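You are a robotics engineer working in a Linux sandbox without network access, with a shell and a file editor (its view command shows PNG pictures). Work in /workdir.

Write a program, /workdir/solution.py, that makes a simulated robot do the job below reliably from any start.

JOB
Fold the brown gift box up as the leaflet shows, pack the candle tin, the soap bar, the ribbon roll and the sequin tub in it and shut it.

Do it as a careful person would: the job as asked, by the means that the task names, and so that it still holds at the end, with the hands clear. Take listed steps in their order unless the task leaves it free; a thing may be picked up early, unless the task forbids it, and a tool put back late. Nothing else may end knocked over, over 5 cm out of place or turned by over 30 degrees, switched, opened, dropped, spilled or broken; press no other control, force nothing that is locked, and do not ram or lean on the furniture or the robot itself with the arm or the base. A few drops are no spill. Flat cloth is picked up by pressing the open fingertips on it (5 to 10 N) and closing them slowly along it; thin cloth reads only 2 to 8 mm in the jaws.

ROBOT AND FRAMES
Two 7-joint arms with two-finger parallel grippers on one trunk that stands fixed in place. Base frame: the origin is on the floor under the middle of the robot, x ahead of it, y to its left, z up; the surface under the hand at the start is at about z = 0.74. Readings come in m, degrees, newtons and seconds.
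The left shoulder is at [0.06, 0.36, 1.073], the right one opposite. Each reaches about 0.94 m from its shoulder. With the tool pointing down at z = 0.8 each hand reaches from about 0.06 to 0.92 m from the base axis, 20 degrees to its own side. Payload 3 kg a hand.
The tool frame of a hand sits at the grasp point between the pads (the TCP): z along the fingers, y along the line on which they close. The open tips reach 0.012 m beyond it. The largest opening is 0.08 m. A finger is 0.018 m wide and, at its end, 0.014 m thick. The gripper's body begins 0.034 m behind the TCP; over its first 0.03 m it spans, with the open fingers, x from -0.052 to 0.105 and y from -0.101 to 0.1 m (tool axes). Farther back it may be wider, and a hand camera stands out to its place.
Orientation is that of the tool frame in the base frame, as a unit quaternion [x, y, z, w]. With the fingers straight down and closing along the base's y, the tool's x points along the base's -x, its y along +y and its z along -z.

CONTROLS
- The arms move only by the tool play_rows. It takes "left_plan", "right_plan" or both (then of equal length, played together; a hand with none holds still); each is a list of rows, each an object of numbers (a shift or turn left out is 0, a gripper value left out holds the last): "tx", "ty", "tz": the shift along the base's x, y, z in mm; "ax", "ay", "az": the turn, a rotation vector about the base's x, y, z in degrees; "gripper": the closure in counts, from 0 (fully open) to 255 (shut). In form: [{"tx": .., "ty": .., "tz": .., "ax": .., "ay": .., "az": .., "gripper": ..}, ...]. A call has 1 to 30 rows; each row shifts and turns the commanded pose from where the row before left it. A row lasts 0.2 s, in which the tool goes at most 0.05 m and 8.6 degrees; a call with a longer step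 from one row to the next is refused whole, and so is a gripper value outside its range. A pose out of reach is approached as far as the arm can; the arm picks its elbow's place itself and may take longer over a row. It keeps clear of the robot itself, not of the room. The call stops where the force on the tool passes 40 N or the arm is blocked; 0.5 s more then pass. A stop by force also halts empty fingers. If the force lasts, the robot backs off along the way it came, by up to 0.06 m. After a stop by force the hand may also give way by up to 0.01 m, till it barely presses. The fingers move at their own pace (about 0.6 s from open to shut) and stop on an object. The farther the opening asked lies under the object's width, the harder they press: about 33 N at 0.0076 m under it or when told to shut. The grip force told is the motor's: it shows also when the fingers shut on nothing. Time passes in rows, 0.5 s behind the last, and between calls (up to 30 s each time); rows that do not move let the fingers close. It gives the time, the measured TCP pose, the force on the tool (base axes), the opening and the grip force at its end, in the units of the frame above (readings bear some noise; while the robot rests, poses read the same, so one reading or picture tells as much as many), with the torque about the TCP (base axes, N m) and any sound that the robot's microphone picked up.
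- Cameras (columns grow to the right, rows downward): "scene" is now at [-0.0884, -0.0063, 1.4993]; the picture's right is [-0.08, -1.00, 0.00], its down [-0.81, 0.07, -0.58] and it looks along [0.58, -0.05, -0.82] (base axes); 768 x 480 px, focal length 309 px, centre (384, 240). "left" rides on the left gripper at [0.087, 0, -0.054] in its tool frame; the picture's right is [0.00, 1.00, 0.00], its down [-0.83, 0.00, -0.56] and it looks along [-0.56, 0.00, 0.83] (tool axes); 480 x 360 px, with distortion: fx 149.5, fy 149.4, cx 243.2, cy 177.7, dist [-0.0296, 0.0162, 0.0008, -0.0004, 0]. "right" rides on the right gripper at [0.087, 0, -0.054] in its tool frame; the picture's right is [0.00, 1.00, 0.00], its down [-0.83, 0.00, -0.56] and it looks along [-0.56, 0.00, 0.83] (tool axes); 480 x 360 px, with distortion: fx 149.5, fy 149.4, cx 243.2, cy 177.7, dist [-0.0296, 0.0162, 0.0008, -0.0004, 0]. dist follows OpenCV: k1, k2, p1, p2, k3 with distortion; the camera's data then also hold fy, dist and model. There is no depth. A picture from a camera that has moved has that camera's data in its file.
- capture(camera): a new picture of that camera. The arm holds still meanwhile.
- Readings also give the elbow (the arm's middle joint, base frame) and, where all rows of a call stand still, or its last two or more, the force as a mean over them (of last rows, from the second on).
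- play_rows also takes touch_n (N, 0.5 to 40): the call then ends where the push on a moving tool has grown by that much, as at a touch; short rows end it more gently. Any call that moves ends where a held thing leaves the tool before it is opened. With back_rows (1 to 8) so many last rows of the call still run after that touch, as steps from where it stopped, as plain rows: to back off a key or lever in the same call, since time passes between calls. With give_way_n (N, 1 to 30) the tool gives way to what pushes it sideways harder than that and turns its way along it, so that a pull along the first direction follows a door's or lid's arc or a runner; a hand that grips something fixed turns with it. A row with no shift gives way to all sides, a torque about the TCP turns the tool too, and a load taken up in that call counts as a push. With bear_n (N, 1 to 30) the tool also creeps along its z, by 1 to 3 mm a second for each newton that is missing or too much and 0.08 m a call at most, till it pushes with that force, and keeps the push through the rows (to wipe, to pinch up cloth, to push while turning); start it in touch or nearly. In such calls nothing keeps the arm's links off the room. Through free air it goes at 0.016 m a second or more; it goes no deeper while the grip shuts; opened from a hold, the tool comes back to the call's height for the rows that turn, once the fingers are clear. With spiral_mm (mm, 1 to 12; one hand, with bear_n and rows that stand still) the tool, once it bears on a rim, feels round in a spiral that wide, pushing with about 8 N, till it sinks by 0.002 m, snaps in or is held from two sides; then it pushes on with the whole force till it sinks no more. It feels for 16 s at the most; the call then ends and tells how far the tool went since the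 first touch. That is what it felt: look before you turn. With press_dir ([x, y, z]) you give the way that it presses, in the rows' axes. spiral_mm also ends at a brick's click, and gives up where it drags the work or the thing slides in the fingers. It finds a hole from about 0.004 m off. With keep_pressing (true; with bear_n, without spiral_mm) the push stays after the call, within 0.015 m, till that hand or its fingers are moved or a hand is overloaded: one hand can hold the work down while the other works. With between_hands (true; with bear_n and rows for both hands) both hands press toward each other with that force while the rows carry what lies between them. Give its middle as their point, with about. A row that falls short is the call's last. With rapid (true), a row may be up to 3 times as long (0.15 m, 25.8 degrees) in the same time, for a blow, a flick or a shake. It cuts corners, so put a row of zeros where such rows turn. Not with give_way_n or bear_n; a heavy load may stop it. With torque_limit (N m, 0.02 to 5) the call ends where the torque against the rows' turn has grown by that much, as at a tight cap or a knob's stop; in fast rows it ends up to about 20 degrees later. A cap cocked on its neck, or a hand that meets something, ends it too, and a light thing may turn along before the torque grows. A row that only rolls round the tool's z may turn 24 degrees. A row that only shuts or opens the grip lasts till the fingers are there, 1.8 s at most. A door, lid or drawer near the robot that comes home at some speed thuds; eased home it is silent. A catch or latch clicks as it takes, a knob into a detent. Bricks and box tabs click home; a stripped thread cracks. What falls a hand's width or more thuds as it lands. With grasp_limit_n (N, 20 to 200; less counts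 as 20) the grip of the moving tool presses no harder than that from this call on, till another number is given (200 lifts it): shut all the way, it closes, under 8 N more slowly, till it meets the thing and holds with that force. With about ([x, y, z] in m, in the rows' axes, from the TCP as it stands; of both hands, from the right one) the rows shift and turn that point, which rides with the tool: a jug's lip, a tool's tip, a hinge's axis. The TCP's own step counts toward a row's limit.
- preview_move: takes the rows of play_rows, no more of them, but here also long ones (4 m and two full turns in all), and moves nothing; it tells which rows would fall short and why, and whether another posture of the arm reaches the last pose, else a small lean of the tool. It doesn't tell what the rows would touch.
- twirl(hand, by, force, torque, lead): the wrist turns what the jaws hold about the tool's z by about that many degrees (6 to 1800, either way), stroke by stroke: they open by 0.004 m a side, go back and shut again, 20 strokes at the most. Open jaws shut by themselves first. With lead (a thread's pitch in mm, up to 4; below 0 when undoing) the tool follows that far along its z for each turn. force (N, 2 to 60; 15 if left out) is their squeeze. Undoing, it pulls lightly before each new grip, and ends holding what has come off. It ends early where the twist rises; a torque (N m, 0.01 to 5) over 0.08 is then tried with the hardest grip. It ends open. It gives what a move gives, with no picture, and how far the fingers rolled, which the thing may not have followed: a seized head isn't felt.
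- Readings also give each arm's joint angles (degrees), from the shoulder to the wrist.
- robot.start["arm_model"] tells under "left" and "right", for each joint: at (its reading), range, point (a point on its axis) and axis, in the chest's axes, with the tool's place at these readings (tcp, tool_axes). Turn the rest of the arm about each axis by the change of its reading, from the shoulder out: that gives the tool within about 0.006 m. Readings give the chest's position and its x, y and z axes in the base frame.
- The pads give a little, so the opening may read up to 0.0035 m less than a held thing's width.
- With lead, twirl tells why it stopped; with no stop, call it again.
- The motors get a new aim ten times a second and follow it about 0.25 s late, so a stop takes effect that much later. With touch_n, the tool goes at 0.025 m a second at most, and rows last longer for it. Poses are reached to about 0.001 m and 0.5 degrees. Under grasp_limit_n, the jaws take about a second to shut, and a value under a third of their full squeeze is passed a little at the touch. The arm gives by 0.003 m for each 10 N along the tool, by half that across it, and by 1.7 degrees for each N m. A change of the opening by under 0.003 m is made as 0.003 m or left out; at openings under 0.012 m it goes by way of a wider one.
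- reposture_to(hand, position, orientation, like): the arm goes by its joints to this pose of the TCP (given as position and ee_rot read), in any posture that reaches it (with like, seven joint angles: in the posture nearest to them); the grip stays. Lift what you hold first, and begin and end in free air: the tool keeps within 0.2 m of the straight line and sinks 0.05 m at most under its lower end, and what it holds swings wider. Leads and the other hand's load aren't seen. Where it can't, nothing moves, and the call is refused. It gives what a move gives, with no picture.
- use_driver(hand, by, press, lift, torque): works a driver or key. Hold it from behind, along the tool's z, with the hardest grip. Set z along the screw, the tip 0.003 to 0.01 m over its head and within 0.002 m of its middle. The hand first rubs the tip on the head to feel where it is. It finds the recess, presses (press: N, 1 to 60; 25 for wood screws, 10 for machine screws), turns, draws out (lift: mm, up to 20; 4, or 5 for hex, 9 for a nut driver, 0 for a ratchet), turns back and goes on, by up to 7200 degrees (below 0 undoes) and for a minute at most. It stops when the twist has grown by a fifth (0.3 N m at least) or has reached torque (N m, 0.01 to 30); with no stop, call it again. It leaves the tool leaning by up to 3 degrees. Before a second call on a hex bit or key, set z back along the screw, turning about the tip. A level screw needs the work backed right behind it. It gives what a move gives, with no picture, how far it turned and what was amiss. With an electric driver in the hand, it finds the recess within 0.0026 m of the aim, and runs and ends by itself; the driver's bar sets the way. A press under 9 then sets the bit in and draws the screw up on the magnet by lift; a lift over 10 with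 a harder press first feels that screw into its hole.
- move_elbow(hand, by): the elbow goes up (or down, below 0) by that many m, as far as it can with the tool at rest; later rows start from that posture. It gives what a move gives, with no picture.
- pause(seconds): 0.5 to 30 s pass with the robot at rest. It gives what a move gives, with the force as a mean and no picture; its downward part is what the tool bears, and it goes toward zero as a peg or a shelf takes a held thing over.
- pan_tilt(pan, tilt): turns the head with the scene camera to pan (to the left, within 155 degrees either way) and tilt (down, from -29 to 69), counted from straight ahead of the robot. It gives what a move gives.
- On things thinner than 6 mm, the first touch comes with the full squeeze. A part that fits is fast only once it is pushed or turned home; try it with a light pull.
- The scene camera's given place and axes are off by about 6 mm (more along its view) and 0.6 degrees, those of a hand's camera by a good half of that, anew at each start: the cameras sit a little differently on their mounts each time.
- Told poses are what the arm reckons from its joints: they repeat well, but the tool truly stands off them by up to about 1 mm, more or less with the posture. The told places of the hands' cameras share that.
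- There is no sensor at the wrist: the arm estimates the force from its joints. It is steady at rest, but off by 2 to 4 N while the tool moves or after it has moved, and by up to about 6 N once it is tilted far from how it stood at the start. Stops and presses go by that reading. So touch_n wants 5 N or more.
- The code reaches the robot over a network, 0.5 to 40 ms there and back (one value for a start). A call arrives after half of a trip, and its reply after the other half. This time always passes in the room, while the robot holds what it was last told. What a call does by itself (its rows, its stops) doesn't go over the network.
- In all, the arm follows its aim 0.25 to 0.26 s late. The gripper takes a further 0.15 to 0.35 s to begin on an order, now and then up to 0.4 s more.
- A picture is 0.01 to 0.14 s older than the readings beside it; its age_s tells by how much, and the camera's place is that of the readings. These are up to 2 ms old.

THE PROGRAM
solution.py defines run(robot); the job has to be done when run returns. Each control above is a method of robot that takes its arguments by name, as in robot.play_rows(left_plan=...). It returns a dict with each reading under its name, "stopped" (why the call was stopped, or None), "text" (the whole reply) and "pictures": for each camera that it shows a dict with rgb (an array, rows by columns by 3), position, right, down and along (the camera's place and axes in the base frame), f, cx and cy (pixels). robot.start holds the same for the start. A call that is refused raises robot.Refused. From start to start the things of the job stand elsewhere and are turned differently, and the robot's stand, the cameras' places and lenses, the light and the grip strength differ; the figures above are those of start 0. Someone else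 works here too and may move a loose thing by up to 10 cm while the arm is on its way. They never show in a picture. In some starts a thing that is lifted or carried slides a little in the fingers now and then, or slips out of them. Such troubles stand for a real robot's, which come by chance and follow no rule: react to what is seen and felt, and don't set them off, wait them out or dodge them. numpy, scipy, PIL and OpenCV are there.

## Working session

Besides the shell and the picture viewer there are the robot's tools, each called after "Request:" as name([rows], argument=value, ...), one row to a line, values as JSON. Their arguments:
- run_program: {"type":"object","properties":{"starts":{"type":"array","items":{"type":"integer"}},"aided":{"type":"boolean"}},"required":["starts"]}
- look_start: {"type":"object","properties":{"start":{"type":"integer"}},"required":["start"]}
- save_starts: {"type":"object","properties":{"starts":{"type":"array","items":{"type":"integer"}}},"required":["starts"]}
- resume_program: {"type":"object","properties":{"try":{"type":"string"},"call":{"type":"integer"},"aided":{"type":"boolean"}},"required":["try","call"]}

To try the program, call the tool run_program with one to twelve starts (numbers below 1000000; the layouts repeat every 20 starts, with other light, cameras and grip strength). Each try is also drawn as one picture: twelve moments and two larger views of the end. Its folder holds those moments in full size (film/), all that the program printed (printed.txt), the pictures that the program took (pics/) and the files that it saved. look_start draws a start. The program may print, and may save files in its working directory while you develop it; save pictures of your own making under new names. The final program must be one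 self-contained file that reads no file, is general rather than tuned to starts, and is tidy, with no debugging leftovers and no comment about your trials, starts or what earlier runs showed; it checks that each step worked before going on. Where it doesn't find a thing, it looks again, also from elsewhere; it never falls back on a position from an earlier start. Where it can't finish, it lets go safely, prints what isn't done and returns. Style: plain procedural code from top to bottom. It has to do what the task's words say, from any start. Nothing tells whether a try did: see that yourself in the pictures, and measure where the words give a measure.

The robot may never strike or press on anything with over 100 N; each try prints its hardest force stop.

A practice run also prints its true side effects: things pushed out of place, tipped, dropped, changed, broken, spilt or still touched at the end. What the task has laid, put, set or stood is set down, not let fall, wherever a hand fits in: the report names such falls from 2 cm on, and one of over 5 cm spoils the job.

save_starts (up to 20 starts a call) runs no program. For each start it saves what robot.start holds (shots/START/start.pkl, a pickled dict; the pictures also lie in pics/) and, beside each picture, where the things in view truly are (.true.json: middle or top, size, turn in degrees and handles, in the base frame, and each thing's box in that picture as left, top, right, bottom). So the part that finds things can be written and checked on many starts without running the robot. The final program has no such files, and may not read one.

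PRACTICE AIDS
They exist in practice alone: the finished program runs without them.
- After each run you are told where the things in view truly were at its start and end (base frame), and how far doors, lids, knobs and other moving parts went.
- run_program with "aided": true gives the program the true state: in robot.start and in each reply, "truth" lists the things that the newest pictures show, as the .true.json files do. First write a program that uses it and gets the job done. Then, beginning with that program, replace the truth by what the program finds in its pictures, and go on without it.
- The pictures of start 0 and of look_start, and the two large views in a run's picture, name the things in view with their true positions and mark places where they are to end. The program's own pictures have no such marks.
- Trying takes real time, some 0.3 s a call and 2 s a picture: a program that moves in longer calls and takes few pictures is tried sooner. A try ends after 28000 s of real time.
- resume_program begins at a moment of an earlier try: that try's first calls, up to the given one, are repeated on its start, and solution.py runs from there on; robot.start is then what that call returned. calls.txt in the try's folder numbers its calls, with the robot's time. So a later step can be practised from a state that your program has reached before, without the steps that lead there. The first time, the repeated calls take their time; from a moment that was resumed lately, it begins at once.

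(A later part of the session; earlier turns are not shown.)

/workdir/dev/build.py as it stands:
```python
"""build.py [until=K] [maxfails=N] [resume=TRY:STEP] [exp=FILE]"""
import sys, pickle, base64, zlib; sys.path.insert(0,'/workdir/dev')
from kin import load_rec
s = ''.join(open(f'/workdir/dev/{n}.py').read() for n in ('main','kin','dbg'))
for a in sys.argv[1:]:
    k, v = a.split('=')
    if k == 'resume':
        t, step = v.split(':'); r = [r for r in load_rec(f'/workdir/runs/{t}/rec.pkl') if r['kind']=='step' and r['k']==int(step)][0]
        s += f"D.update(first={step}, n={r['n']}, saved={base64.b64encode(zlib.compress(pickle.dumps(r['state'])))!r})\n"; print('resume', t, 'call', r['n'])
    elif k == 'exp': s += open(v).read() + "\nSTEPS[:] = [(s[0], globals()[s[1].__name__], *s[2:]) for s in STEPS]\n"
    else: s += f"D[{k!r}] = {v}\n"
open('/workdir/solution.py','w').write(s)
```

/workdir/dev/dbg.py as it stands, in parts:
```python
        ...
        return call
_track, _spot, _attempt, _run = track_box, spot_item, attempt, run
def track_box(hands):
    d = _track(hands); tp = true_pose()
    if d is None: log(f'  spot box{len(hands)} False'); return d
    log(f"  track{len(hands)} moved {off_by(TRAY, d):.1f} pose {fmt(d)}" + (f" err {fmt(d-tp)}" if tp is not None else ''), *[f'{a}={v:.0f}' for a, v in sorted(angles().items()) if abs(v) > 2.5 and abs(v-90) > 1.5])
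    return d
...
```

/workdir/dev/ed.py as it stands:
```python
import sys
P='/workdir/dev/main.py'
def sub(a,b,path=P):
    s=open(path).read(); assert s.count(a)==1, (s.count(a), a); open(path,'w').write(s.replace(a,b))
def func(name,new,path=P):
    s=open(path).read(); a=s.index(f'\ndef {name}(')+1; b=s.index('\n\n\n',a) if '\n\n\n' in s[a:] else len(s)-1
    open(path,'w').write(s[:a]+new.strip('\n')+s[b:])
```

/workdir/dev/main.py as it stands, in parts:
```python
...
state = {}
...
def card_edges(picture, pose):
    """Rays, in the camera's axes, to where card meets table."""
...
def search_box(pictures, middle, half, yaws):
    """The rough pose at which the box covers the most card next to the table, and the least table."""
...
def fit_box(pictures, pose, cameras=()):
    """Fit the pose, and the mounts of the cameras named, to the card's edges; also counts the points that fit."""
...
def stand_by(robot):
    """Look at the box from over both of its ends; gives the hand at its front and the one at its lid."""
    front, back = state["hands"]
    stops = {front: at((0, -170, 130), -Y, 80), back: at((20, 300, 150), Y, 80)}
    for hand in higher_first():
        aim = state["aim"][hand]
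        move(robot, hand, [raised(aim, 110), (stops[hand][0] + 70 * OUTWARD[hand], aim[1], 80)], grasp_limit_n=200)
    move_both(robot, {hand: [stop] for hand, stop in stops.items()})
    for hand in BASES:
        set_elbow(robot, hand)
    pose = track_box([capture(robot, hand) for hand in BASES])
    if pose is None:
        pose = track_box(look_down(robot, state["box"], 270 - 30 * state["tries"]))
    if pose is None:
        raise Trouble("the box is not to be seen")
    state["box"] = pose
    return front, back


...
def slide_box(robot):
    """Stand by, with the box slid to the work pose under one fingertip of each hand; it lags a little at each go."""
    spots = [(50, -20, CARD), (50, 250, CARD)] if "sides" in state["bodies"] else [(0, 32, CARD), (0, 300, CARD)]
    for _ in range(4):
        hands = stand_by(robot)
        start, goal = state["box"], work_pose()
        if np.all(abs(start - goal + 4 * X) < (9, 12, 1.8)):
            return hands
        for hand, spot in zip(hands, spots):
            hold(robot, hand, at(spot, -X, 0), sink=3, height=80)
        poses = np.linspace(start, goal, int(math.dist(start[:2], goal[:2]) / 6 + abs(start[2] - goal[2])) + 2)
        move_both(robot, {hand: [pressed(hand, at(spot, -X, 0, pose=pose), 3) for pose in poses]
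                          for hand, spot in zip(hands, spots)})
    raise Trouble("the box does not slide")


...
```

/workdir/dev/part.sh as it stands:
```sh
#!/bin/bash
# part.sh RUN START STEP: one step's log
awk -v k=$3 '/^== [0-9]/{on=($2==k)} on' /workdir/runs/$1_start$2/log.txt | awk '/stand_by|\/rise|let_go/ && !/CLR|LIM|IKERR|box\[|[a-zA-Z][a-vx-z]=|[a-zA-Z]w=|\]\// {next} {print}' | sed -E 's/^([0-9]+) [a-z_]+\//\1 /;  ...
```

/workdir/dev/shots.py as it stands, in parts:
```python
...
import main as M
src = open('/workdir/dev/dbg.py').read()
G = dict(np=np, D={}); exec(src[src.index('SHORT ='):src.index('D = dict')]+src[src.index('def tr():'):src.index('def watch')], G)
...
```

```bash
cd /workdir && dev/py - <<'E'
from ed import *
func('track_box','''
def track_box(pictures, reach=120):
    """The box's pose, found anew within reach of where it was; None if it explains too little of the card seen."""
    old = state["box"]
    near, near_count = fit_box(pictures, old)
    far, far_count = fit_box(pictures, search_box(pictures, old, reach, old[2] + np.arange(-30, 31, 3)))
    seen = sum(len(card_edges(picture, old)) for picture in pictures)
    if max(near_count, far_count) < max(100, seen * (0.35 if "sides" in state["bodies"] else 0.2)):
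        return None
    return far if far_count > 1.4 * near_count else near
''')
sub('''state["box"], 270 - 30 * state["tries"]))''','''state["box"], 270 - 30 * state["tries"]), 300)''')
sub('''        poses = np.linspace(start, goal, int(math.dist(start[:2], goal[:2]) / 6 + abs(start[2] - goal[2])) + 2)
''','''        poses = np.linspace(start, goal, int(math.dist(start[:2], goal[:2]) / 6 + abs(start[2] - goal[2])) + 2)
        # Halfway, the box is in view however far it has come along.
        state["box"] = (start + goal) / 2
''')
sub('''def track_box(hands):
    d = _track(hands)''','''def track_box(hands, *a):
    d = _track(hands, *a)''','/workdir/dev/dbg.py')
E
python3 dev/build.py maxfails=5
```

```text
(no output)
```

Request:
run_program(starts=[100,114,117], aided=true)

```text
start 100: the program ran to its end; ended at 965 s after 534 calls; force stops 1, the hardest at 40 N; side effects: none; picture: runs/083_start100/film.png
truly, at the start (base frame, m): brown gift box middle [0.424, -0.176, 0.741], turned 0.0 degrees; candle tin middle [0.391, -0.443, 0.753], turned -52.0 degrees; brown gift box inside top [0.424, -0.175, 0.743], turned 0.0 degrees; soap bar middle [0.513, -0.528, 0.752], turned -93.0 degrees; ribbon roll middle [0.441, 0.303, 0.75], turned -176.0 degrees; sequin tub middle [0.361, 0.258, 0.752], turned 78.0 degrees; brown gift box lid middle [0.425, 0.055, 0.741], turned to 0.0 degrees (shut 90.0, open 0.0); brown gift box right lid wing middle [0.538, 0.058, 0.741], turned to 0.0 degrees (shut 90.0, open 0.0); brown gift box lid flap middle [0.426, 0.164, 0.741], turned to 0.0 degrees (shut 90.0, open 0.0); brown gift box back wall middle [0.425, -0.058, 0.741], turned to -0.0 degrees (shut 90.0, open 0.0); brown gift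 box right back ear middle [0.548, -0.059, 0.741], turned to 0.0 degrees (shut 90.0, open 0.0); brown gift box left lid wing middle [0.312, 0.059, 0.741], turned to 0.0 degrees (shut 90.0, open 0.0); brown gift box inner wall middle [0.423, -0.354, 0.741], turned to -0.0 degrees (shut 90.0, open 0.0); brown gift box wall top middle [0.423, -0.324, 0.741], turned to -0.0 degrees (shut 90.0, open 0.0); brown gift box front wall middle [0.423, -0.294, 0.741], turned to -0.0 degrees (shut 90.0, open 0.0); brown gift box left front ear middle [0.3, -0.293, 0.741], turned to -0.0 degrees (shut 90.0, open 0.0)
truly, at the end (base frame, m): brown gift box wall top middle [0.354, -0.105, 0.795], turned to 88.4 degrees (shut 90.0, open 0.0); brown gift box front wall middle [0.355, -0.108, 0.768], turned to 89.5 degrees (shut 90.0, open 0.0); brown gift box inner wall middle [0.354, -0.101, 0.769], turned to 90.8 degrees (shut 90.0, open 0.0); brown gift box lid flap middle [0.354, -0.096, 0.772], turned to 87.2 degrees (shut 90.0, open 0.0); brown gift box lid middle [0.349, -0.009, 0.794], turned to 92.5 degrees (shut 90.0, open 0.0); brown gift box right side middle [0.446, -0.011, 0.768], turned to 90.5 degrees (shut 90.0, open 0.0); brown gift box left lid wing middle [0.257, -0.017, 0.773], turned to 89.1 degrees (shut 90.0, open 0.0); brown gift box left side middle [0.254, -0.021, 0.768], turned to 90.7 degrees (shut 90.0, open 0.0); brown gift box back wall middle [0.345, 0.076, 0.768], turned to 87.6 degrees (shut 90.0, open 0.0); gift box leaflet middle [0.727, -0.123, 0.873], turned -94.0 degrees
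truly, parts that move: brown gift box lid turns from 90 (shut) to 0 (open) degrees: 0 at the start, -1.1 to 92.5 on the way, 92.5 at the end; brown gift box right lid wing turns from 90 (shut) to 0 (open) degrees: 0 at the start, 0 to 160.5 on the way, 90.1 at the end; brown gift box lid flap turns from 90 (shut) to 0 (open) degrees: 0 at the start, 0 to 136.2 on the way, 87.2 at the end; brown gift box back wall turns from 90 (shut) to 0 (open) degrees: -0 at the start, -0.3 to 90.5 on the way, 87.6 at the end; brown gift box right back ear turns from 90 (shut) to 0 (open) degrees: 0 at the start, -68.6 to 158.5 on the way, 89.5 at the end; brown gift box left lid wing turns from 90 (shut) to 0 (open) degrees: 0 at the start, 0 to 159.5 on the way, 89.1 at the end; brown gift box inner wall turns from 90 (shut) to 0 (open) degrees: -0 at the start, -0 to 109.3 on the way, 90.8 at the end; brown gift box wall top turns from 90 (shut) to 0 (open) degrees: -0 at the start, -0 to 97.1 on the way, 88.4 at the end
The box is folded, packed and shut.

start 114: the program ran to its end; ended at 973 s after 538 calls; force stops 0; side effects: none; picture: runs/083_start114/film.png
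truly, at the start (base frame, m): brown gift box middle [0.643, 0.041, 0.741], turned 28.0 degrees; candle tin middle [0.842, -0.303, 0.753], turned -137.0 degrees; brown gift box inside top [0.643, 0.042, 0.743], turned 28.0 degrees; soap bar middle [0.64, -0.457, 0.752], turned -13.0 degrees; ribbon roll middle [0.597, 0.484, 0.75], turned -75.0 degrees; sequin tub middle [0.722, 0.419, 0.752], turned -93.0 degrees; brown gift box lid middle [0.534, 0.244, 0.741], turned to 0.0 degrees (shut 90.0, open 0.0); brown gift box lid flap middle [0.482, 0.34, 0.741], turned to 0.0 degrees (shut 90.0, open 0.0); brown gift box left lid wing middle [0.433, 0.194, 0.741], turned to 0.0 degrees (shut 90.0, open 0.0); brown gift box left front ear middle [0.591, -0.121, 0.741], turned to -0.0 degrees (shut 90.0, open 0.0); brown gift box right lid wing middle [0.631, 0.301, 0.741], turned to 0.0 degrees (shut 90.0, open 0.0); brown gift box back wall middle [0.587, 0.145, 0.741], turned to -0.0 degrees (shut 90.0, open 0.0); brown gift box left side middle [0.535, -0.018, 0.741], turned to 0.0 degrees (shut 90.0, open 0.0); brown gift box left back ear middle [0.479, 0.086, 0.741], turned to 0.0 degrees (shut 90.0, open 0.0); brown gift box right back ear middle [0.696, 0.203, 0.741], turned to 0.0 degrees (shut 90.0, open 0.0); brown gift box wall top middle [0.714, -0.09, 0.741], turned to -0.0 degrees (shut 90.0, open 0.0)
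truly, at the end (base frame, m): brown gift box wall top middle [0.592, -0.148, 0.795], turned to 89.6 degrees (shut 90.0, open 0.0); brown gift box front wall middle [0.592, -0.151, 0.768], turned to 89.5 degrees (shut 90.0, open 0.0); brown gift box inner wall middle [0.592, -0.144, 0.768], turned to 89.6 degrees (shut 90.0, open 0.0); brown gift box lid middle [0.591, -0.052, 0.793], turned to 93.6 degrees (shut 90.0, open 0.0); brown gift box right side middle [0.687, -0.058, 0.768], turned to 89.8 degrees (shut 90.0, open 0.0); brown gift box left side middle [0.494, -0.06, 0.768], turned to 90.0 degrees (shut 90.0, open 0.0); brown gift box back wall middle [0.59, 0.033, 0.768], turned to 87.7 degrees (shut 90.0, open 0.0); gift box leaflet middle [0.977, 0.073, 0.873], turned -87.0 degrees
truly, parts that move: brown gift box lid turns from 90 (shut) to 0 (open) degrees: 0 at the start, -1.2 to 93.6 on the way, 93.6 at the end; brown gift box lid flap turns from 90 (shut) to 0 (open) degrees: 0 at the start, 0 to 135 on the way, 86.2 at the end; brown gift box left lid wing turns from 90 (shut) to 0 (open) degrees: 0 at the start, -0.3 to 160.7 on the way, 90 at the end; brown gift box left front ear turns from 90 (shut) to 0 (open) degrees: -0 at the start, -68.6 to 158 on the way, 89.6 at the end; brown gift box right lid wing turns from 90 (shut) to 0 (open) degrees: 0 at the start, 0 to 157.8 on the way, 89.1 at the end; brown gift box back wall turns from 90 (shut) to 0 (open) degrees: -0 at the start, -0.4 to 90.5 on the way, 87.7 at the end; brown gift box left side turns from 90 (shut) to 0 (open) degrees: 0 at the start, -0.2 to 157.9 on the way, 90 at the end; brown gift box left back ear turns from 90 (shut) to 0 (open) degrees: 0 at the start, -68.5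 to 157.5 on the way, 89.5 at the end
The box is folded, packed and shut.

start 117: the program ran to its end; ended at 996 s after 575 calls; force stops 1, the hardest at 40 N; side effects: none; picture: runs/083_start117/film.png
truly, at the start (base frame, m): brown gift box middle [0.442, 0.016, 0.741], turned -3.0 degrees; candle tin middle [0.344, -0.355, 0.753], turned 4.0 degrees; brown gift box inside top [0.442, 0.017, 0.743], turned -3.0 degrees; soap bar middle [0.635, -0.272, 0.752], turned 105.0 degrees; ribbon roll middle [0.364, 0.415, 0.75], turned 76.0 degrees; sequin tub middle [0.593, 0.411, 0.752], turned 85.0 degrees; brown gift box inner wall middle [0.433, -0.162, 0.741], turned to -0.0 degrees (shut 90.0, open 0.0); brown gift box right front ear middle [0.559, -0.108, 0.741], turned to -0.0 degrees (shut 90.0, open 0.0); brown gift box wall top middle [0.435, -0.132, 0.741], turned to -0.0 degrees (shut 90.0, open 0.0); brown gift box right lid wing middle [0.566, 0.245, 0.741], turned to 0.0 degrees (shut 90.0, open 0.0); brown gift box lid middle [0.453, 0.247, 0.741], turned to 0.0 degrees (shut 90.0, open 0.0); brown gift box front wall middle [0.436, -0.102, 0.741], turned to -0.0 degrees (shut 90.0, open 0.0); brown gift box lid flap middle [0.458, 0.355, 0.741], turned to 0.0 degrees (shut 90.0, open 0.0); brown gift box back wall middle [0.447, 0.134, 0.741], turned to -0.0 degrees (shut 90.0, open 0.0); brown gift box right back ear middle [0.57, 0.127, 0.741], turned to 0.0 degrees (shut 90.0, open 0.0); brown gift box left lid wing middle [0.34, 0.256, 0.741], turned to 0.0 degrees (shut 90.0, open 0.0)
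truly, at the end (base frame, m): brown gift box wall top middle [0.35, -0.096, 0.795], turned to 90.0 degrees (shut 90.0, open 0.0); brown gift box front wall middle [0.35, -0.099, 0.768], turned to 89.5 degrees (shut 90.0, open 0.0); brown gift box inner wall middle [0.35, -0.092, 0.768], turned to 89.2 degrees (shut 90.0, open 0.0); brown gift box lid flap middle [0.35, -0.088, 0.769], turned to 86.4 degrees (shut 90.0, open 0.0); brown gift box lid middle [0.35, -0.001, 0.793], turned to 93.3 degrees (shut 90.0, open 0.0); brown gift box right side middle [0.447, -0.008, 0.768], turned to 89.8 degrees (shut 90.0, open 0.0); brown gift box left lid wing middle [0.258, -0.003, 0.772], turned to 89.6 degrees (shut 90.0, open 0.0); brown gift box left side middle [0.254, -0.007, 0.768], turned to 90.4 degrees (shut 90.0, open 0.0); brown gift box back wall middle [0.35, 0.085, 0.768], turned to 87.7 degrees (shut 90.0, open 0.0); gift box leaflet middle [0.747, 0.094, 0.873], turned -80.0 degrees
truly, parts that move: brown gift box inner wall turns from 90 (shut) to 0 (open) degrees: -0 at the start, -0 to 108.7 on the way, 89.2 at the end; brown gift box right front ear turns from 90 (shut) to 0 (open) degrees: -0 at the start, -70.2 to 155.9 on the way, 89.6 at the end; brown gift box wall top turns from 90 (shut) to 0 (open) degrees: -0 at the start, -0 to 97.3 on the way, 90 at the end; brown gift box right lid wing turns from 90 (shut) to 0 (open) degrees: 0 at the start, 0 to 160.5 on the way, 89.9 at the end; brown gift box lid turns from 90 (shut) to 0 (open) degrees: 0 at the start, -1.1 to 93.3 on the way, 93.3 at the end; brown gift box front wall turns from 90 (shut) to 0 (open) degrees: -0 at the start, -0 to 89.9 on the way, 89.5 at the end; brown gift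 box lid flap turns from 90 (shut) to 0 (open) degrees: 0 at the start, 0 to 136.1 on the way, 86.4 at the end; brown gift box back wall turns from 90 (shut) to 0 (open) degrees: -0 at the start, -0.1 to 90.5 on the way, 87.7 at the end
The box is folded, packed and shut.
```

```bash
cd /workdir && dev/brief.sh | cut -c1-200
```

```text
## 083_start100
== 6 fold_side 1
   98 set_jaws t=171 r [96.2 -70.2 50.3] F[-1.3 1.2 1.2] w=2.3 (hold F[-0.4 -0.2 3.9]) Rs=89 box[-0.0 -1.6 -0.3] | r[24 23 12 141 20 12 -75]
   !! ['stopped in row 1 (left hand): the force on the tool passed its limit at 40 N (the readings are from after the stop); the commanded pose is now
== 15 pack candle tin
   track2 moved 13.6 pose [353.0 -13.7 3.3] err [0.3 -1.1 -0.5] flap=79
== end {top: 88.4, fw: 89.5, in: 90.8, flap: 87.2, Rfe: 89.6, Lfe: 89.6, lid: 92.5, Rw: 90.1, Rs: 90.5, Lw: 89.1, Ls: 90.7, bw: 87.6} shares 1.00 0.00 0.00 CLR {}
## 083_start114
== 19 shut_lid
   track2 moved 7.1 pose [591.2 -58.5 0.5] err [0.4 0.6 -0.2] flap=86 lid=94
== end {top: 89.6, fw: 89.5, in: 89.6, flap: 86.2, Rfe: 89.6, Lfe: 89.6, lid: 93.6, Rw: 89.1, Rs: 89.8, Lw: 90.0, Ls: 90.0, bw: 87.7} shares 1.00 0.00 0.00 CLR {}
## 083_start117
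== 11 fold_near_wing
   285 set_jaws t=538 r [-92.0 205.7 41.8] F[1.8 0.3 0.0] w=3.8 (hold F[1.6 1.2 2.8]) Lw=90 | r[53 36 15 120 -17 16 -8]
   !! ['stopped in row 1 (right hand): the force on the tool passed its limit at 40 N (the readings are from after the stop); the commanded pose is now
== 16 pack soap bar
   == FAILED
== end {top: 90.0, fw: 89.5, in: 89.2, flap: 86.4, Rfe: 89.6, Lfe: 89.6, lid: 93.3, Rw: 89.9, Rs: 89.8, Lw: 89.6, Ls: 90.4, bw: 87.7} shares 1.00 0.00 0.00 CLR {}
```

```bash
cd /workdir && wc -l dev/main.py && sed -n 1,330p dev/main.py
```

```text
991 dev/main.py
"""Fold the gift box up, pack it and shut it.

Lengths are in mm and angles in degrees. Box coordinates start under the middle of the box's floor,
with y toward the lid and x away from the robot. A stop is (place, axes, opening) of a hand.
"""
import contextlib
import math
import re

import cv2
import numpy as np
from scipy.optimize import least_squares
from scipy.spatial import ConvexHull
from scipy.spatial.distance import cdist
from scipy.spatial.transform import Rotation

X, Y, Z = np.eye(3)
TABLE = 740.0
CARD = 2.8
TIP = 12.0
FINGER = 14.0
BASES = {"left": np.array([60.0, 360.0, 0.0]), "right": np.array([60.0, -360.0, 0.0])}
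OUTWARD = {"left": Y, "right": -Y}
OVERHEAD = 1e6 * Z

state = {}


class Trouble(Exception):
    """A step cannot be done."""


# Shapes

def unit(v):
    return np.asarray(v, float) / np.linalg.norm(v)


def sin(degrees):
    return np.sin(np.radians(degrees))


def cos(degrees):
    return np.cos(np.radians(degrees))


def prism(outline, top, foot=0):
    """The corners of an upright convex body, from one half of its outline."""
    return np.array([(sx * x, y, z) for x, y in outline for sx in (1, -1) for z in (foot, top)], float)


def drum(radius, top, foot=0):
    return prism([(radius * sin(a), radius * cos(a)) for a in range(0, 181, 15)], top, foot)


def frame_of(pose):
    """Origin and axes for a pose (x, y, yaw); mirrored where x would else point toward the robot."""
    axes = Rotation.from_euler("z", pose[2], degrees=True).as_matrix()
    return np.array([pose[0], pose[1], TABLE]), axes * [np.sign(axes[0, 0]) or 1, 1, 1]


def placed(body, pose):
    origin, axes = frame_of(pose)
    return origin + np.asarray(body, float) @ axes.T


def rim_of(points):
    """Points 1 mm apart round the convex outline."""
    corners = cv2.convexHull(np.float32(points[:, :2]))[:, 0]
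    return np.vstack([np.linspace(a, b, round(math.dist(a, b)), endpoint=False)
                      for a, b in zip(corners, np.roll(corners, 1, 0))])


PANELS = {
    "floor": prism([(96.5, -91.5), (96.5, 144)], CARD),
    "sides": prism([(139, -149), (148.5, -131), (150, -88), (150, 87), (148.5, 129), (139, 147)], CARD),
    "front wall": prism([(91, -203.2), (94.5, -145), (94.5, -91.5)], CARD),
    "lid": prism([(93, 144), (93, 318.6)], CARD),
    "wings": prism([(92, 150), (109, 156), (123, 170), (137.7, 199), (137.7, 293), (92, 311.5)], CARD),
    "flap": prism([(88, 317), (76, 363.2)], CARD),
}
TRAY = prism([(97.3, -92), (97.3, 87)], 55)

# A tint is (log red/green, log blue/green), counted from the table's pink.
CARD_TINT = np.array([-0.01, -0.30])
ITEMS = {
    "candle tin": dict(tint=(0.02, 0.40), within=0.17, coloured=drum(20, 26, 25), body=drum(27, 26), width=54),
    "soap bar": dict(tint=(-0.50, -0.26), within=0.20, body=prism([(35, -22), (35, 22)], 24), width=44, label=45),
    "ribbon roll": dict(tint=(0.35, 0.16), within=0.24, body=drum(22, 20), width=44),
    "sequin tub": dict(tint=(-0.03, -1.05), within=0.42, body=drum(22, 25), width=44),
}


# Moving

def measured(hand):
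    reading = state["reading"]
    return np.array(reading[hand + "_position"]) * 1000, Rotation.from_quat(reading[hand + "_ee_rot"]).as_matrix()


def opening(hand):
    return 1000 * state["reading"][hand + "_gripper_width"]


def in_reach(hand, stop):
    """The stop, leaned just enough if the wrist would else come too near the shoulder or too far from it."""
    place, axes, gap = stop
    away = unit((place - BASES[hand]) * [1, 1, 0])
    for lean in sorted(np.arange(-25, 25, 0.5), key=abs):
        leaned = Rotation.from_rotvec(np.cross(Z, away) * lean, degrees=True).as_matrix() @ axes
        fingers = leaned[:, 2]
        wrist = place - 207 * fingers - 88 * unit(away - fingers * (away @ fingers))
        if 240 < math.dist(wrist, BASES[hand] + 1073 * Z) < 707:
            return place, leaned, gap
    return stop


def rows_for(hand, stops, speed):
    """Stops one row apart; a wide turn of the wrist goes by way of the middle of its range."""
    place, axes, _ = state["aim"][hand]
    rows = []
    for new_place, new_axes, gap in stops:
        legs = [(new_place, new_axes)]
        if np.trace(axes.T @ new_axes) < -0.5:
            legs.insert(0, ((place + new_place) / 2, np.column_stack([-X, Y, -Z])))
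        for end_place, end_axes in legs:
            spin = Rotation.from_matrix(end_axes @ axes.T).as_rotvec(degrees=True)
            count = math.ceil(max(1, math.dist(end_place, place) / (0.2 * speed), np.linalg.norm(spin) / 8) - 1e-6)
            for part in np.arange(1, count + 1) / count:
                turned = Rotation.from_rotvec(spin * part, degrees=True).as_matrix() @ axes
                rows.append((place + (end_place - place) * part, turned, gap))
            place, axes = end_place, end_axes
    return rows


def aim_as_measured(hands):
    for hand in hands:
        state["aim"][hand] = (*measured(hand), state["aim"][hand][2])


def plan_for(hand, rows):
    """The steps from the hand's aim through the rows, which become its aim."""
    plan = []
    for place, axes, gap in rows:
        old_place, old_axes, _ = state["aim"][hand]
        spin = Rotation.from_matrix(axes @ old_axes.T).as_rotvec(degrees=True)
        step = dict(zip(("tx", "ty", "tz", "ax", "ay", "az"), np.round([*(place - old_place), *spin], 4).tolist()))
        plan.append(dict(step, gripper=int(round(255 * (1 - min(gap, 80) / 80)))))
        state["aim"][hand] = (place, axes, gap)
    return plan


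def move_both(robot, ways, speed=200, **options):
    """Lead each hand through its stops; tells whether all of them were reached.

    A force that only just reaches the limit, or comes as the jaws shut, counts as a jolt:
    the idle hand takes its place again and the move goes on.
    """
    aims = {hand: rows_for(hand, [in_reach(hand, row) for row in rows_for(hand, stops, speed)], speed)
            for hand, stops in ways.items()}
    count = max(len(rows) for rows in aims.values())
    aims = {hand: rows + rows[-1:] * (count - len(rows)) for hand, rows in aims.items()}
    idle = {hand: state["aim"][hand] for hand in BASES if hand not in ways}
    done = 0
    while done < count:
        plans = {hand + "_plan": plan_for(hand, rows[done:done + 30]) for hand, rows in aims.items()}
        reading = state["reading"] = robot.play_rows(**plans, **options)
        state["clicks"] += reading["text"].count("click")
        overload = re.search(r"stopped in row (\d+).* passed its limit at (\d+) N", reading["text"])
        if overload:
            aim_as_measured(BASES)
            state["jolts"] += 1
            if (int(overload[2]) > 40 and count > 1) or state["jolts"] > 3:
                raise Trouble("a hand met something")
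            for hand, stop in idle.items():
                move(robot, hand, [stop], speed=25)
            done += int(overload[1]) - 1
        elif reading["stopped"] or "out of reach" in reading["text"]:
            aim_as_measured(ways)
            return False
        else:
            done += 30
    return True


def move(robot, hand, stops, speed=200, **options):
    return move_both(robot, {hand: stops}, speed, **options)


def set_jaws(robot, hand, gap, **options):
    move(robot, hand, [(*state["aim"][hand][:2], gap)], **options)
    return opening(hand)


def at(point, camera, gap, fingers=-Z, across=0.0, side=X, ahead=0.0, pose=None):
    """The stop that puts a spot of the fingertips' end on a point of the box (or of another pose).

    The spot lies across from the jaws' middle toward side, and ahead of it toward the camera.
    """
    origin, frame = frame_of(state["box"] if pose is None else pose)
    z = unit(fingers)
    x = unit(camera - z * (camera @ z))
    y = np.cross(z, x)
    y = y if y @ side > 0 else -y
    place = origin + frame @ (np.asarray(point, float) - TIP * z - across * y - ahead * x)
    x, z = frame @ x, frame @ z
    return place, np.column_stack([x, np.cross(z, x), z]), gap


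def above(hand, spot, height, roll, gap=80):
    """An upright stop over a spot of the table, the camera rolled outward from the robot's side."""
    return at((spot[0], spot[1], height), -X * cos(roll) + OUTWARD[hand] * sin(roll), gap, pose=(0, 0, 0))


def raised(stop, height):
    place, axes, gap = stop
    return np.array([place[0], place[1], max(place[2], TABLE + height)]), axes, gap


def shifted(stop, by):
    return stop[0] + by, stop[1], stop[2]


def leaning(toward, degrees):
    """The fingers' direction when the wrist leans toward a level direction."""
    return -Z * cos(degrees) - toward * sin(degrees)


def pressed(hand, stop, sink):
    """The aim that presses straight down; the arm, as it gives, would else slide away from its base."""
    back = BASES[hand] - stop[0] * [1, 1, 0]
    return shifted(stop, sink * (0.38 * unit(back) - Z))


def over_to(hand, stop, height=90):
    """The way up, across and, once the jaws have had their time, down to a stop."""
    aim = state["aim"][hand]
    return [raised(aim, height), *[raised(stop, height)] * (1 if aim[2] == stop[2] else 7), stop]


def rise(robot, hand, height):
    move(robot, hand, [raised(state["aim"][hand], height)])


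def higher_first():
    return sorted(BASES, key=lambda hand: -state["aim"][hand][0][2])


def hold(robot, hand, stop, sink, height):
    move(robot, hand, over_to(hand, shifted(stop, 8 * Z), height))
    move(robot, hand, [shifted(stop, Z), pressed(hand, stop, sink)], speed=12)


def set_elbow(robot, hand):
    """Bring the elbow, which wanders over many moves, a little outward, where the wrists have room side by side."""
    place, axes, gap = state["aim"][hand]
    heading = math.degrees(math.atan2((BASES[hand] - place) @ OUTWARD[hand], place[0] - BASES[hand][0]))
    state["reading"] = robot.reposture_to(
        hand=hand, position=(place / 1000).tolist(), orientation=Rotation.from_matrix(axes).as_quat().tolist(),
        like=[heading - 20, 10, 20, 140, -20, 35, -70])
    state["aim"][hand] = (*measured(hand), gap)


# Seeing

def capture(robot, camera):
    """A picture with each pixel's tint; the table's pink and the card are its commonest pair of colours."""
    picture = dict(robot.capture(camera=camera)["pictures"][camera], camera=camera)
    rgb = cv2.GaussianBlur(picture["rgb"].astype(np.float32) + 1, (0, 0), 0.6)
    tint = np.log(rgb[..., [0, 2]] / rgb[..., [1]])
    if camera not in state["pink"]:
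        counts = cv2.GaussianBlur(np.histogram2d(*tint.reshape(-1, 2).T, 200, [(-1, 1)] * 2)[0], (0, 0), 1.5)
        pairs = counts * np.roll(counts, np.rint(-100 * CARD_TINT).astype(int), (0, 1))
        state["pink"][camera] = np.array(np.unravel_index(pairs.argmax(), pairs.shape)) / 100 - 0.995
    picture["tint"] = (tint - state["pink"][camera]).astype(np.float32)
    picture["tint"][rgb.max(axis=2) < 35] = np.nan
    return picture


def lens(picture):
    """The camera's place and axes, corrected for the way it sits on its mount."""
    mount = state["mount"].get(picture["camera"], np.zeros(6))
    axes = np.column_stack([picture["right"], picture["down"], picture["along"]])
    return (1000 * np.array(picture["position"]) + axes @ mount[:3],
            axes @ Rotation.from_rotvec(mount[3:], degrees=True).as_matrix())


def grid(middle, half, step):
    steps = np.arange(-(half // step), half // step + 1) * step
    return np.stack(np.meshgrid(middle[0] + steps, middle[1] + steps, [TABLE], indexing="ij"), axis=-1)[:, :, 0]


def tints_at(picture, points):
    eye, axes = lens(picture)
    x, y, depth = np.moveaxis((points - eye) @ axes, -1, 0)
    x, y = (np.clip(v / np.maximum(depth, 1e-3), -5, 5) for v in (x, y))
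    k1, k2, p1, p2, k3 = picture.get("dist", [0] * 5)
    r2 = x * x + y * y
    bulge = 1 + r2 * (k1 + r2 * (k2 + r2 * k3))
    column = picture["cx"] - 0.5 + picture["f"] * (x * bulge + 2 * p1 * x * y + p2 * (r2 + 2 * x * x))
    row = picture["cy"] - 0.5 + picture.get("fy", picture["f"]) * (y * bulge + p1 * (r2 + 2 * y * y) + 2 * p2 * x * y)
    row[r2 > 4.5] = -9
    return cv2.remap(picture["tint"], np.float32(column), np.float32(row), cv2.INTER_LINEAR, borderValue=(np.nan, np.nan))


def like(tints, tint, within):
    return np.uint8(np.linalg.norm(tints - tint, axis=-1) < within)


def beside(mask, solid, reach):
    return cv2.dilate(cv2.erode(mask, np.ones((solid, solid))), np.ones((reach, reach)))


def outside(points, eye, pose, bodies):
    """How far points of the table lie outside the outline of the bodies, as seen from the eye."""
    gaps = []
    for body in bodies:
        rays = placed(body, pose) - eye
        sides = ConvexHull(eye[:2] + rays[:, :2] * (TABLE - eye[2]) / rays[:, 2:]).equations
        gaps.append((points[..., :2] @ sides[:, :2].T + sides[:, 2]).max(axis=-1))
    return np.min(gaps, axis=0)


def card_edges(picture, pose):
    """Rays, in the camera's axes, to where card meets table."""
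    points = grid(pose, 420, 1)
    tints = tints_at(picture, points)
    border = cv2.morphologyEx(np.uint8(tints[..., 1] < CARD_TINT[1] / 3), cv2.MORPH_GRADIENT, np.ones((3, 3)))
    border &= beside(like(tints, 0, 0.11), 5, 15) & beside(like(tints, CARD_TINT, 0.16), 5, 15)
    eye, axes = lens(picture)
```

```bash
cd /workdir && dev/part.sh 083 117 16 | head -80
```

```text
== 16 pack soap bar
423 stand_by l [19.8 370.8 161.4] F[0.4 1.8 0.8] w=80.0 LIM 5 l4
424 stand_by r [1.0 -238.7 141.6] F[1.1 1.4 0.2] w=80.0 LIM 5 r4
425 stand_by l [19.7 300.1 161.7] F[0.2 2.4 2.0] w=80.0 r [0.3 -169.6 141.6] F[1.6 0.6 0.0] w=80.0 LIM 5 l4
  track2 moved 0.3 pose [351.5 -6.0 -0.2] err [0.7 -0.9 -0.2] flap=79
430 grip r [285.2 -353.3 87.2] F[1.5 0.9 0.4] w=80.0 LIM 8 r4
  spot soap bar True [636.8 -360.2 89.9] err [-0.2 -1.2 -0.1]
432 grip r [285.5 -353.5 44.1] F[1.8 1.3 0.6] w=62.1
  spot soap bar True [636.6 -365.5 90.0] err [-0.4 -6.5 -0.0]
434 grip r [285.8 -359.0 86.8] F[2.1 1.3 0.8] w=80.0
  spot soap bar True [636.8 -360.3 89.7] err [-0.2 -1.3 -0.3]
436 grip r [285.5 -353.2 44.8] F[1.2 0.8 0.2] w=62.1
  spot soap bar True [636.6 -365.0 90.0] err [-0.4 -6.0 -0.0]
438 grip r [285.6 -358.3 21.5] F[1.0 0.4 0.5] w=62.1
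439 set_jaws r [285.6 -358.2 20.6] F[0.8 0.4 0.0] w=43.8
440 carry r [72.3 -224.2 92.5] F[1.9 0.5 0.6] w=32.6 soap[96.2 -254.7 12.0]/0
  !! ['stopped in row 14 (right hand): the held thing left the tool; the commanded pose is now the measured one']
  !! ["stopped in row 2 (right hand): the force on the tool changed by as much as was asked; the commanded pose now lies on the row's line, as far along as the tool got"]
== FAILED
444 set_jaws l [19.4 300.2 161.7] F[0.3 1.7 1.0] w=80.0 LIM 5 l4
445 rise l [19.4 300.1 161.7] F[0.3 1.7 0.9] w=80.0 LIM 5 l4
== 16 pack soap bar
448 stand_by l [19.5 370.5 161.2] F[-0.8 2.1 0.6] w=80.0 LIM 5 l4
449 stand_by r [0.7 -239.3 141.6] F[0.8 0.8 -0.9] w=80.0 LIM 5 r4
450 stand_by l [19.4 300.1 161.7] F[1.1 2.8 0.9] w=80.0 r [0.1 -170.0 142.0] F[2.4 1.6 -0.3] w=80.0 LIM 5 l4
  track2 moved 0.6 pose [351.9 -5.9 -0.1] err [1.0 -0.9 -0.1] flap=79
455 grip r [72.2 -224.4 87.0] F[1.9 1.2 0.3] w=80.0 LIM 8 r4
  spot soap bar True [446.4 -263.3 88.8] err [-0.6 -2.3 -0.2]
457 grip r [95.2 -257.4 86.9] F[2.0 1.9 0.2] w=80.0
  spot soap bar True [447.4 -263.4 88.6] err [0.4 -2.4 -0.4]
459 grip r [96.4 -257.3 43.5] F[1.9 1.2 0.8] w=62.1
  spot soap bar True [447.2 -269.5 88.6] err [0.2 -8.5 -0.4]
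461 grip r [95.9 -262.2 86.6] F[2.0 0.9 -0.3] w=80.0
  spot soap bar True [447.3 -263.4 88.7] err [0.3 -2.4 -0.3]
463 grip r [95.6 -257.1 44.1] F[2.3 0.6 0.5] w=62.1
  spot soap bar True [447.1 -268.9 88.5] err [0.1 -7.9 -0.5]
465 grip r [95.7 -262.4 86.5] F[0.6 0.9 0.1] w=80.0
  spot soap bar True [447.3 -262.9 89.0] err [0.3 -1.9 0.0]
467 grip r [95.5 -256.1 43.9] F[1.7 1.1 0.2] w=62.1
  spot soap bar True [446.9 -267.9 88.6] err [-0.1 -6.9 -0.4]
469 grip r [95.3 -261.2 20.2] F[3.2 1.0 1.2] w=62.1
470 set_jaws r [95.3 -261.1 20.6] F[3.3 1.2 1.0] w=43.8
471 carry r [-38.1 -29.1 92.5] F[1.6 -0.3 -0.7] w=43.8 soap[-38.8 -23.1 84.0]/0
472 set_down r [-37.7 -29.1 36.9] F[2.9 0.6 -0.5] w=43.8 soap[-37.8 -23.1 28.0]/0
473 set_down r [-37.5 -29.0 23.6] F[2.0 0.5 0.1] w=43.8 soap[-37.8 -23.1 15.0]/0
  !! ["stopped in row 7 (right hand): the force on the tool changed by as much as was asked; the commanded pose now lies on the row's line, as far along as the tool got"]
474 set_jaws r [-37.6 -29.1 23.6] F[1.6 0.5 0.5] w=51.8
476 set_jaws r [-38.0 -29.5 89.8] F[2.3 1.9 -1.0] w=79.7
  spot soap bar True [314.5 -26.9 90.3] err [0.5 2.1 0.3]
478 stand_by l [19.8 370.2 161.8] F[0.2 1.3 0.5] w=80.0 LIM 5 l4
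479 stand_by r [-0.6 -240.4 141.3] F[1.6 2.3 -0.6] w=79.7 LIM 5 r4
480 stand_by l [20.2 299.4 162.1] F[-0.1 1.2 1.8] w=80.0 r [-0.8 -170.0 141.7] F[2.0 0.6 -0.3] w=79.7 LIM 5 l4
  track2 moved 0.1 pose [351.8 -5.9 -0.1] err [1.1 -0.8 -0.2] flap=79
```

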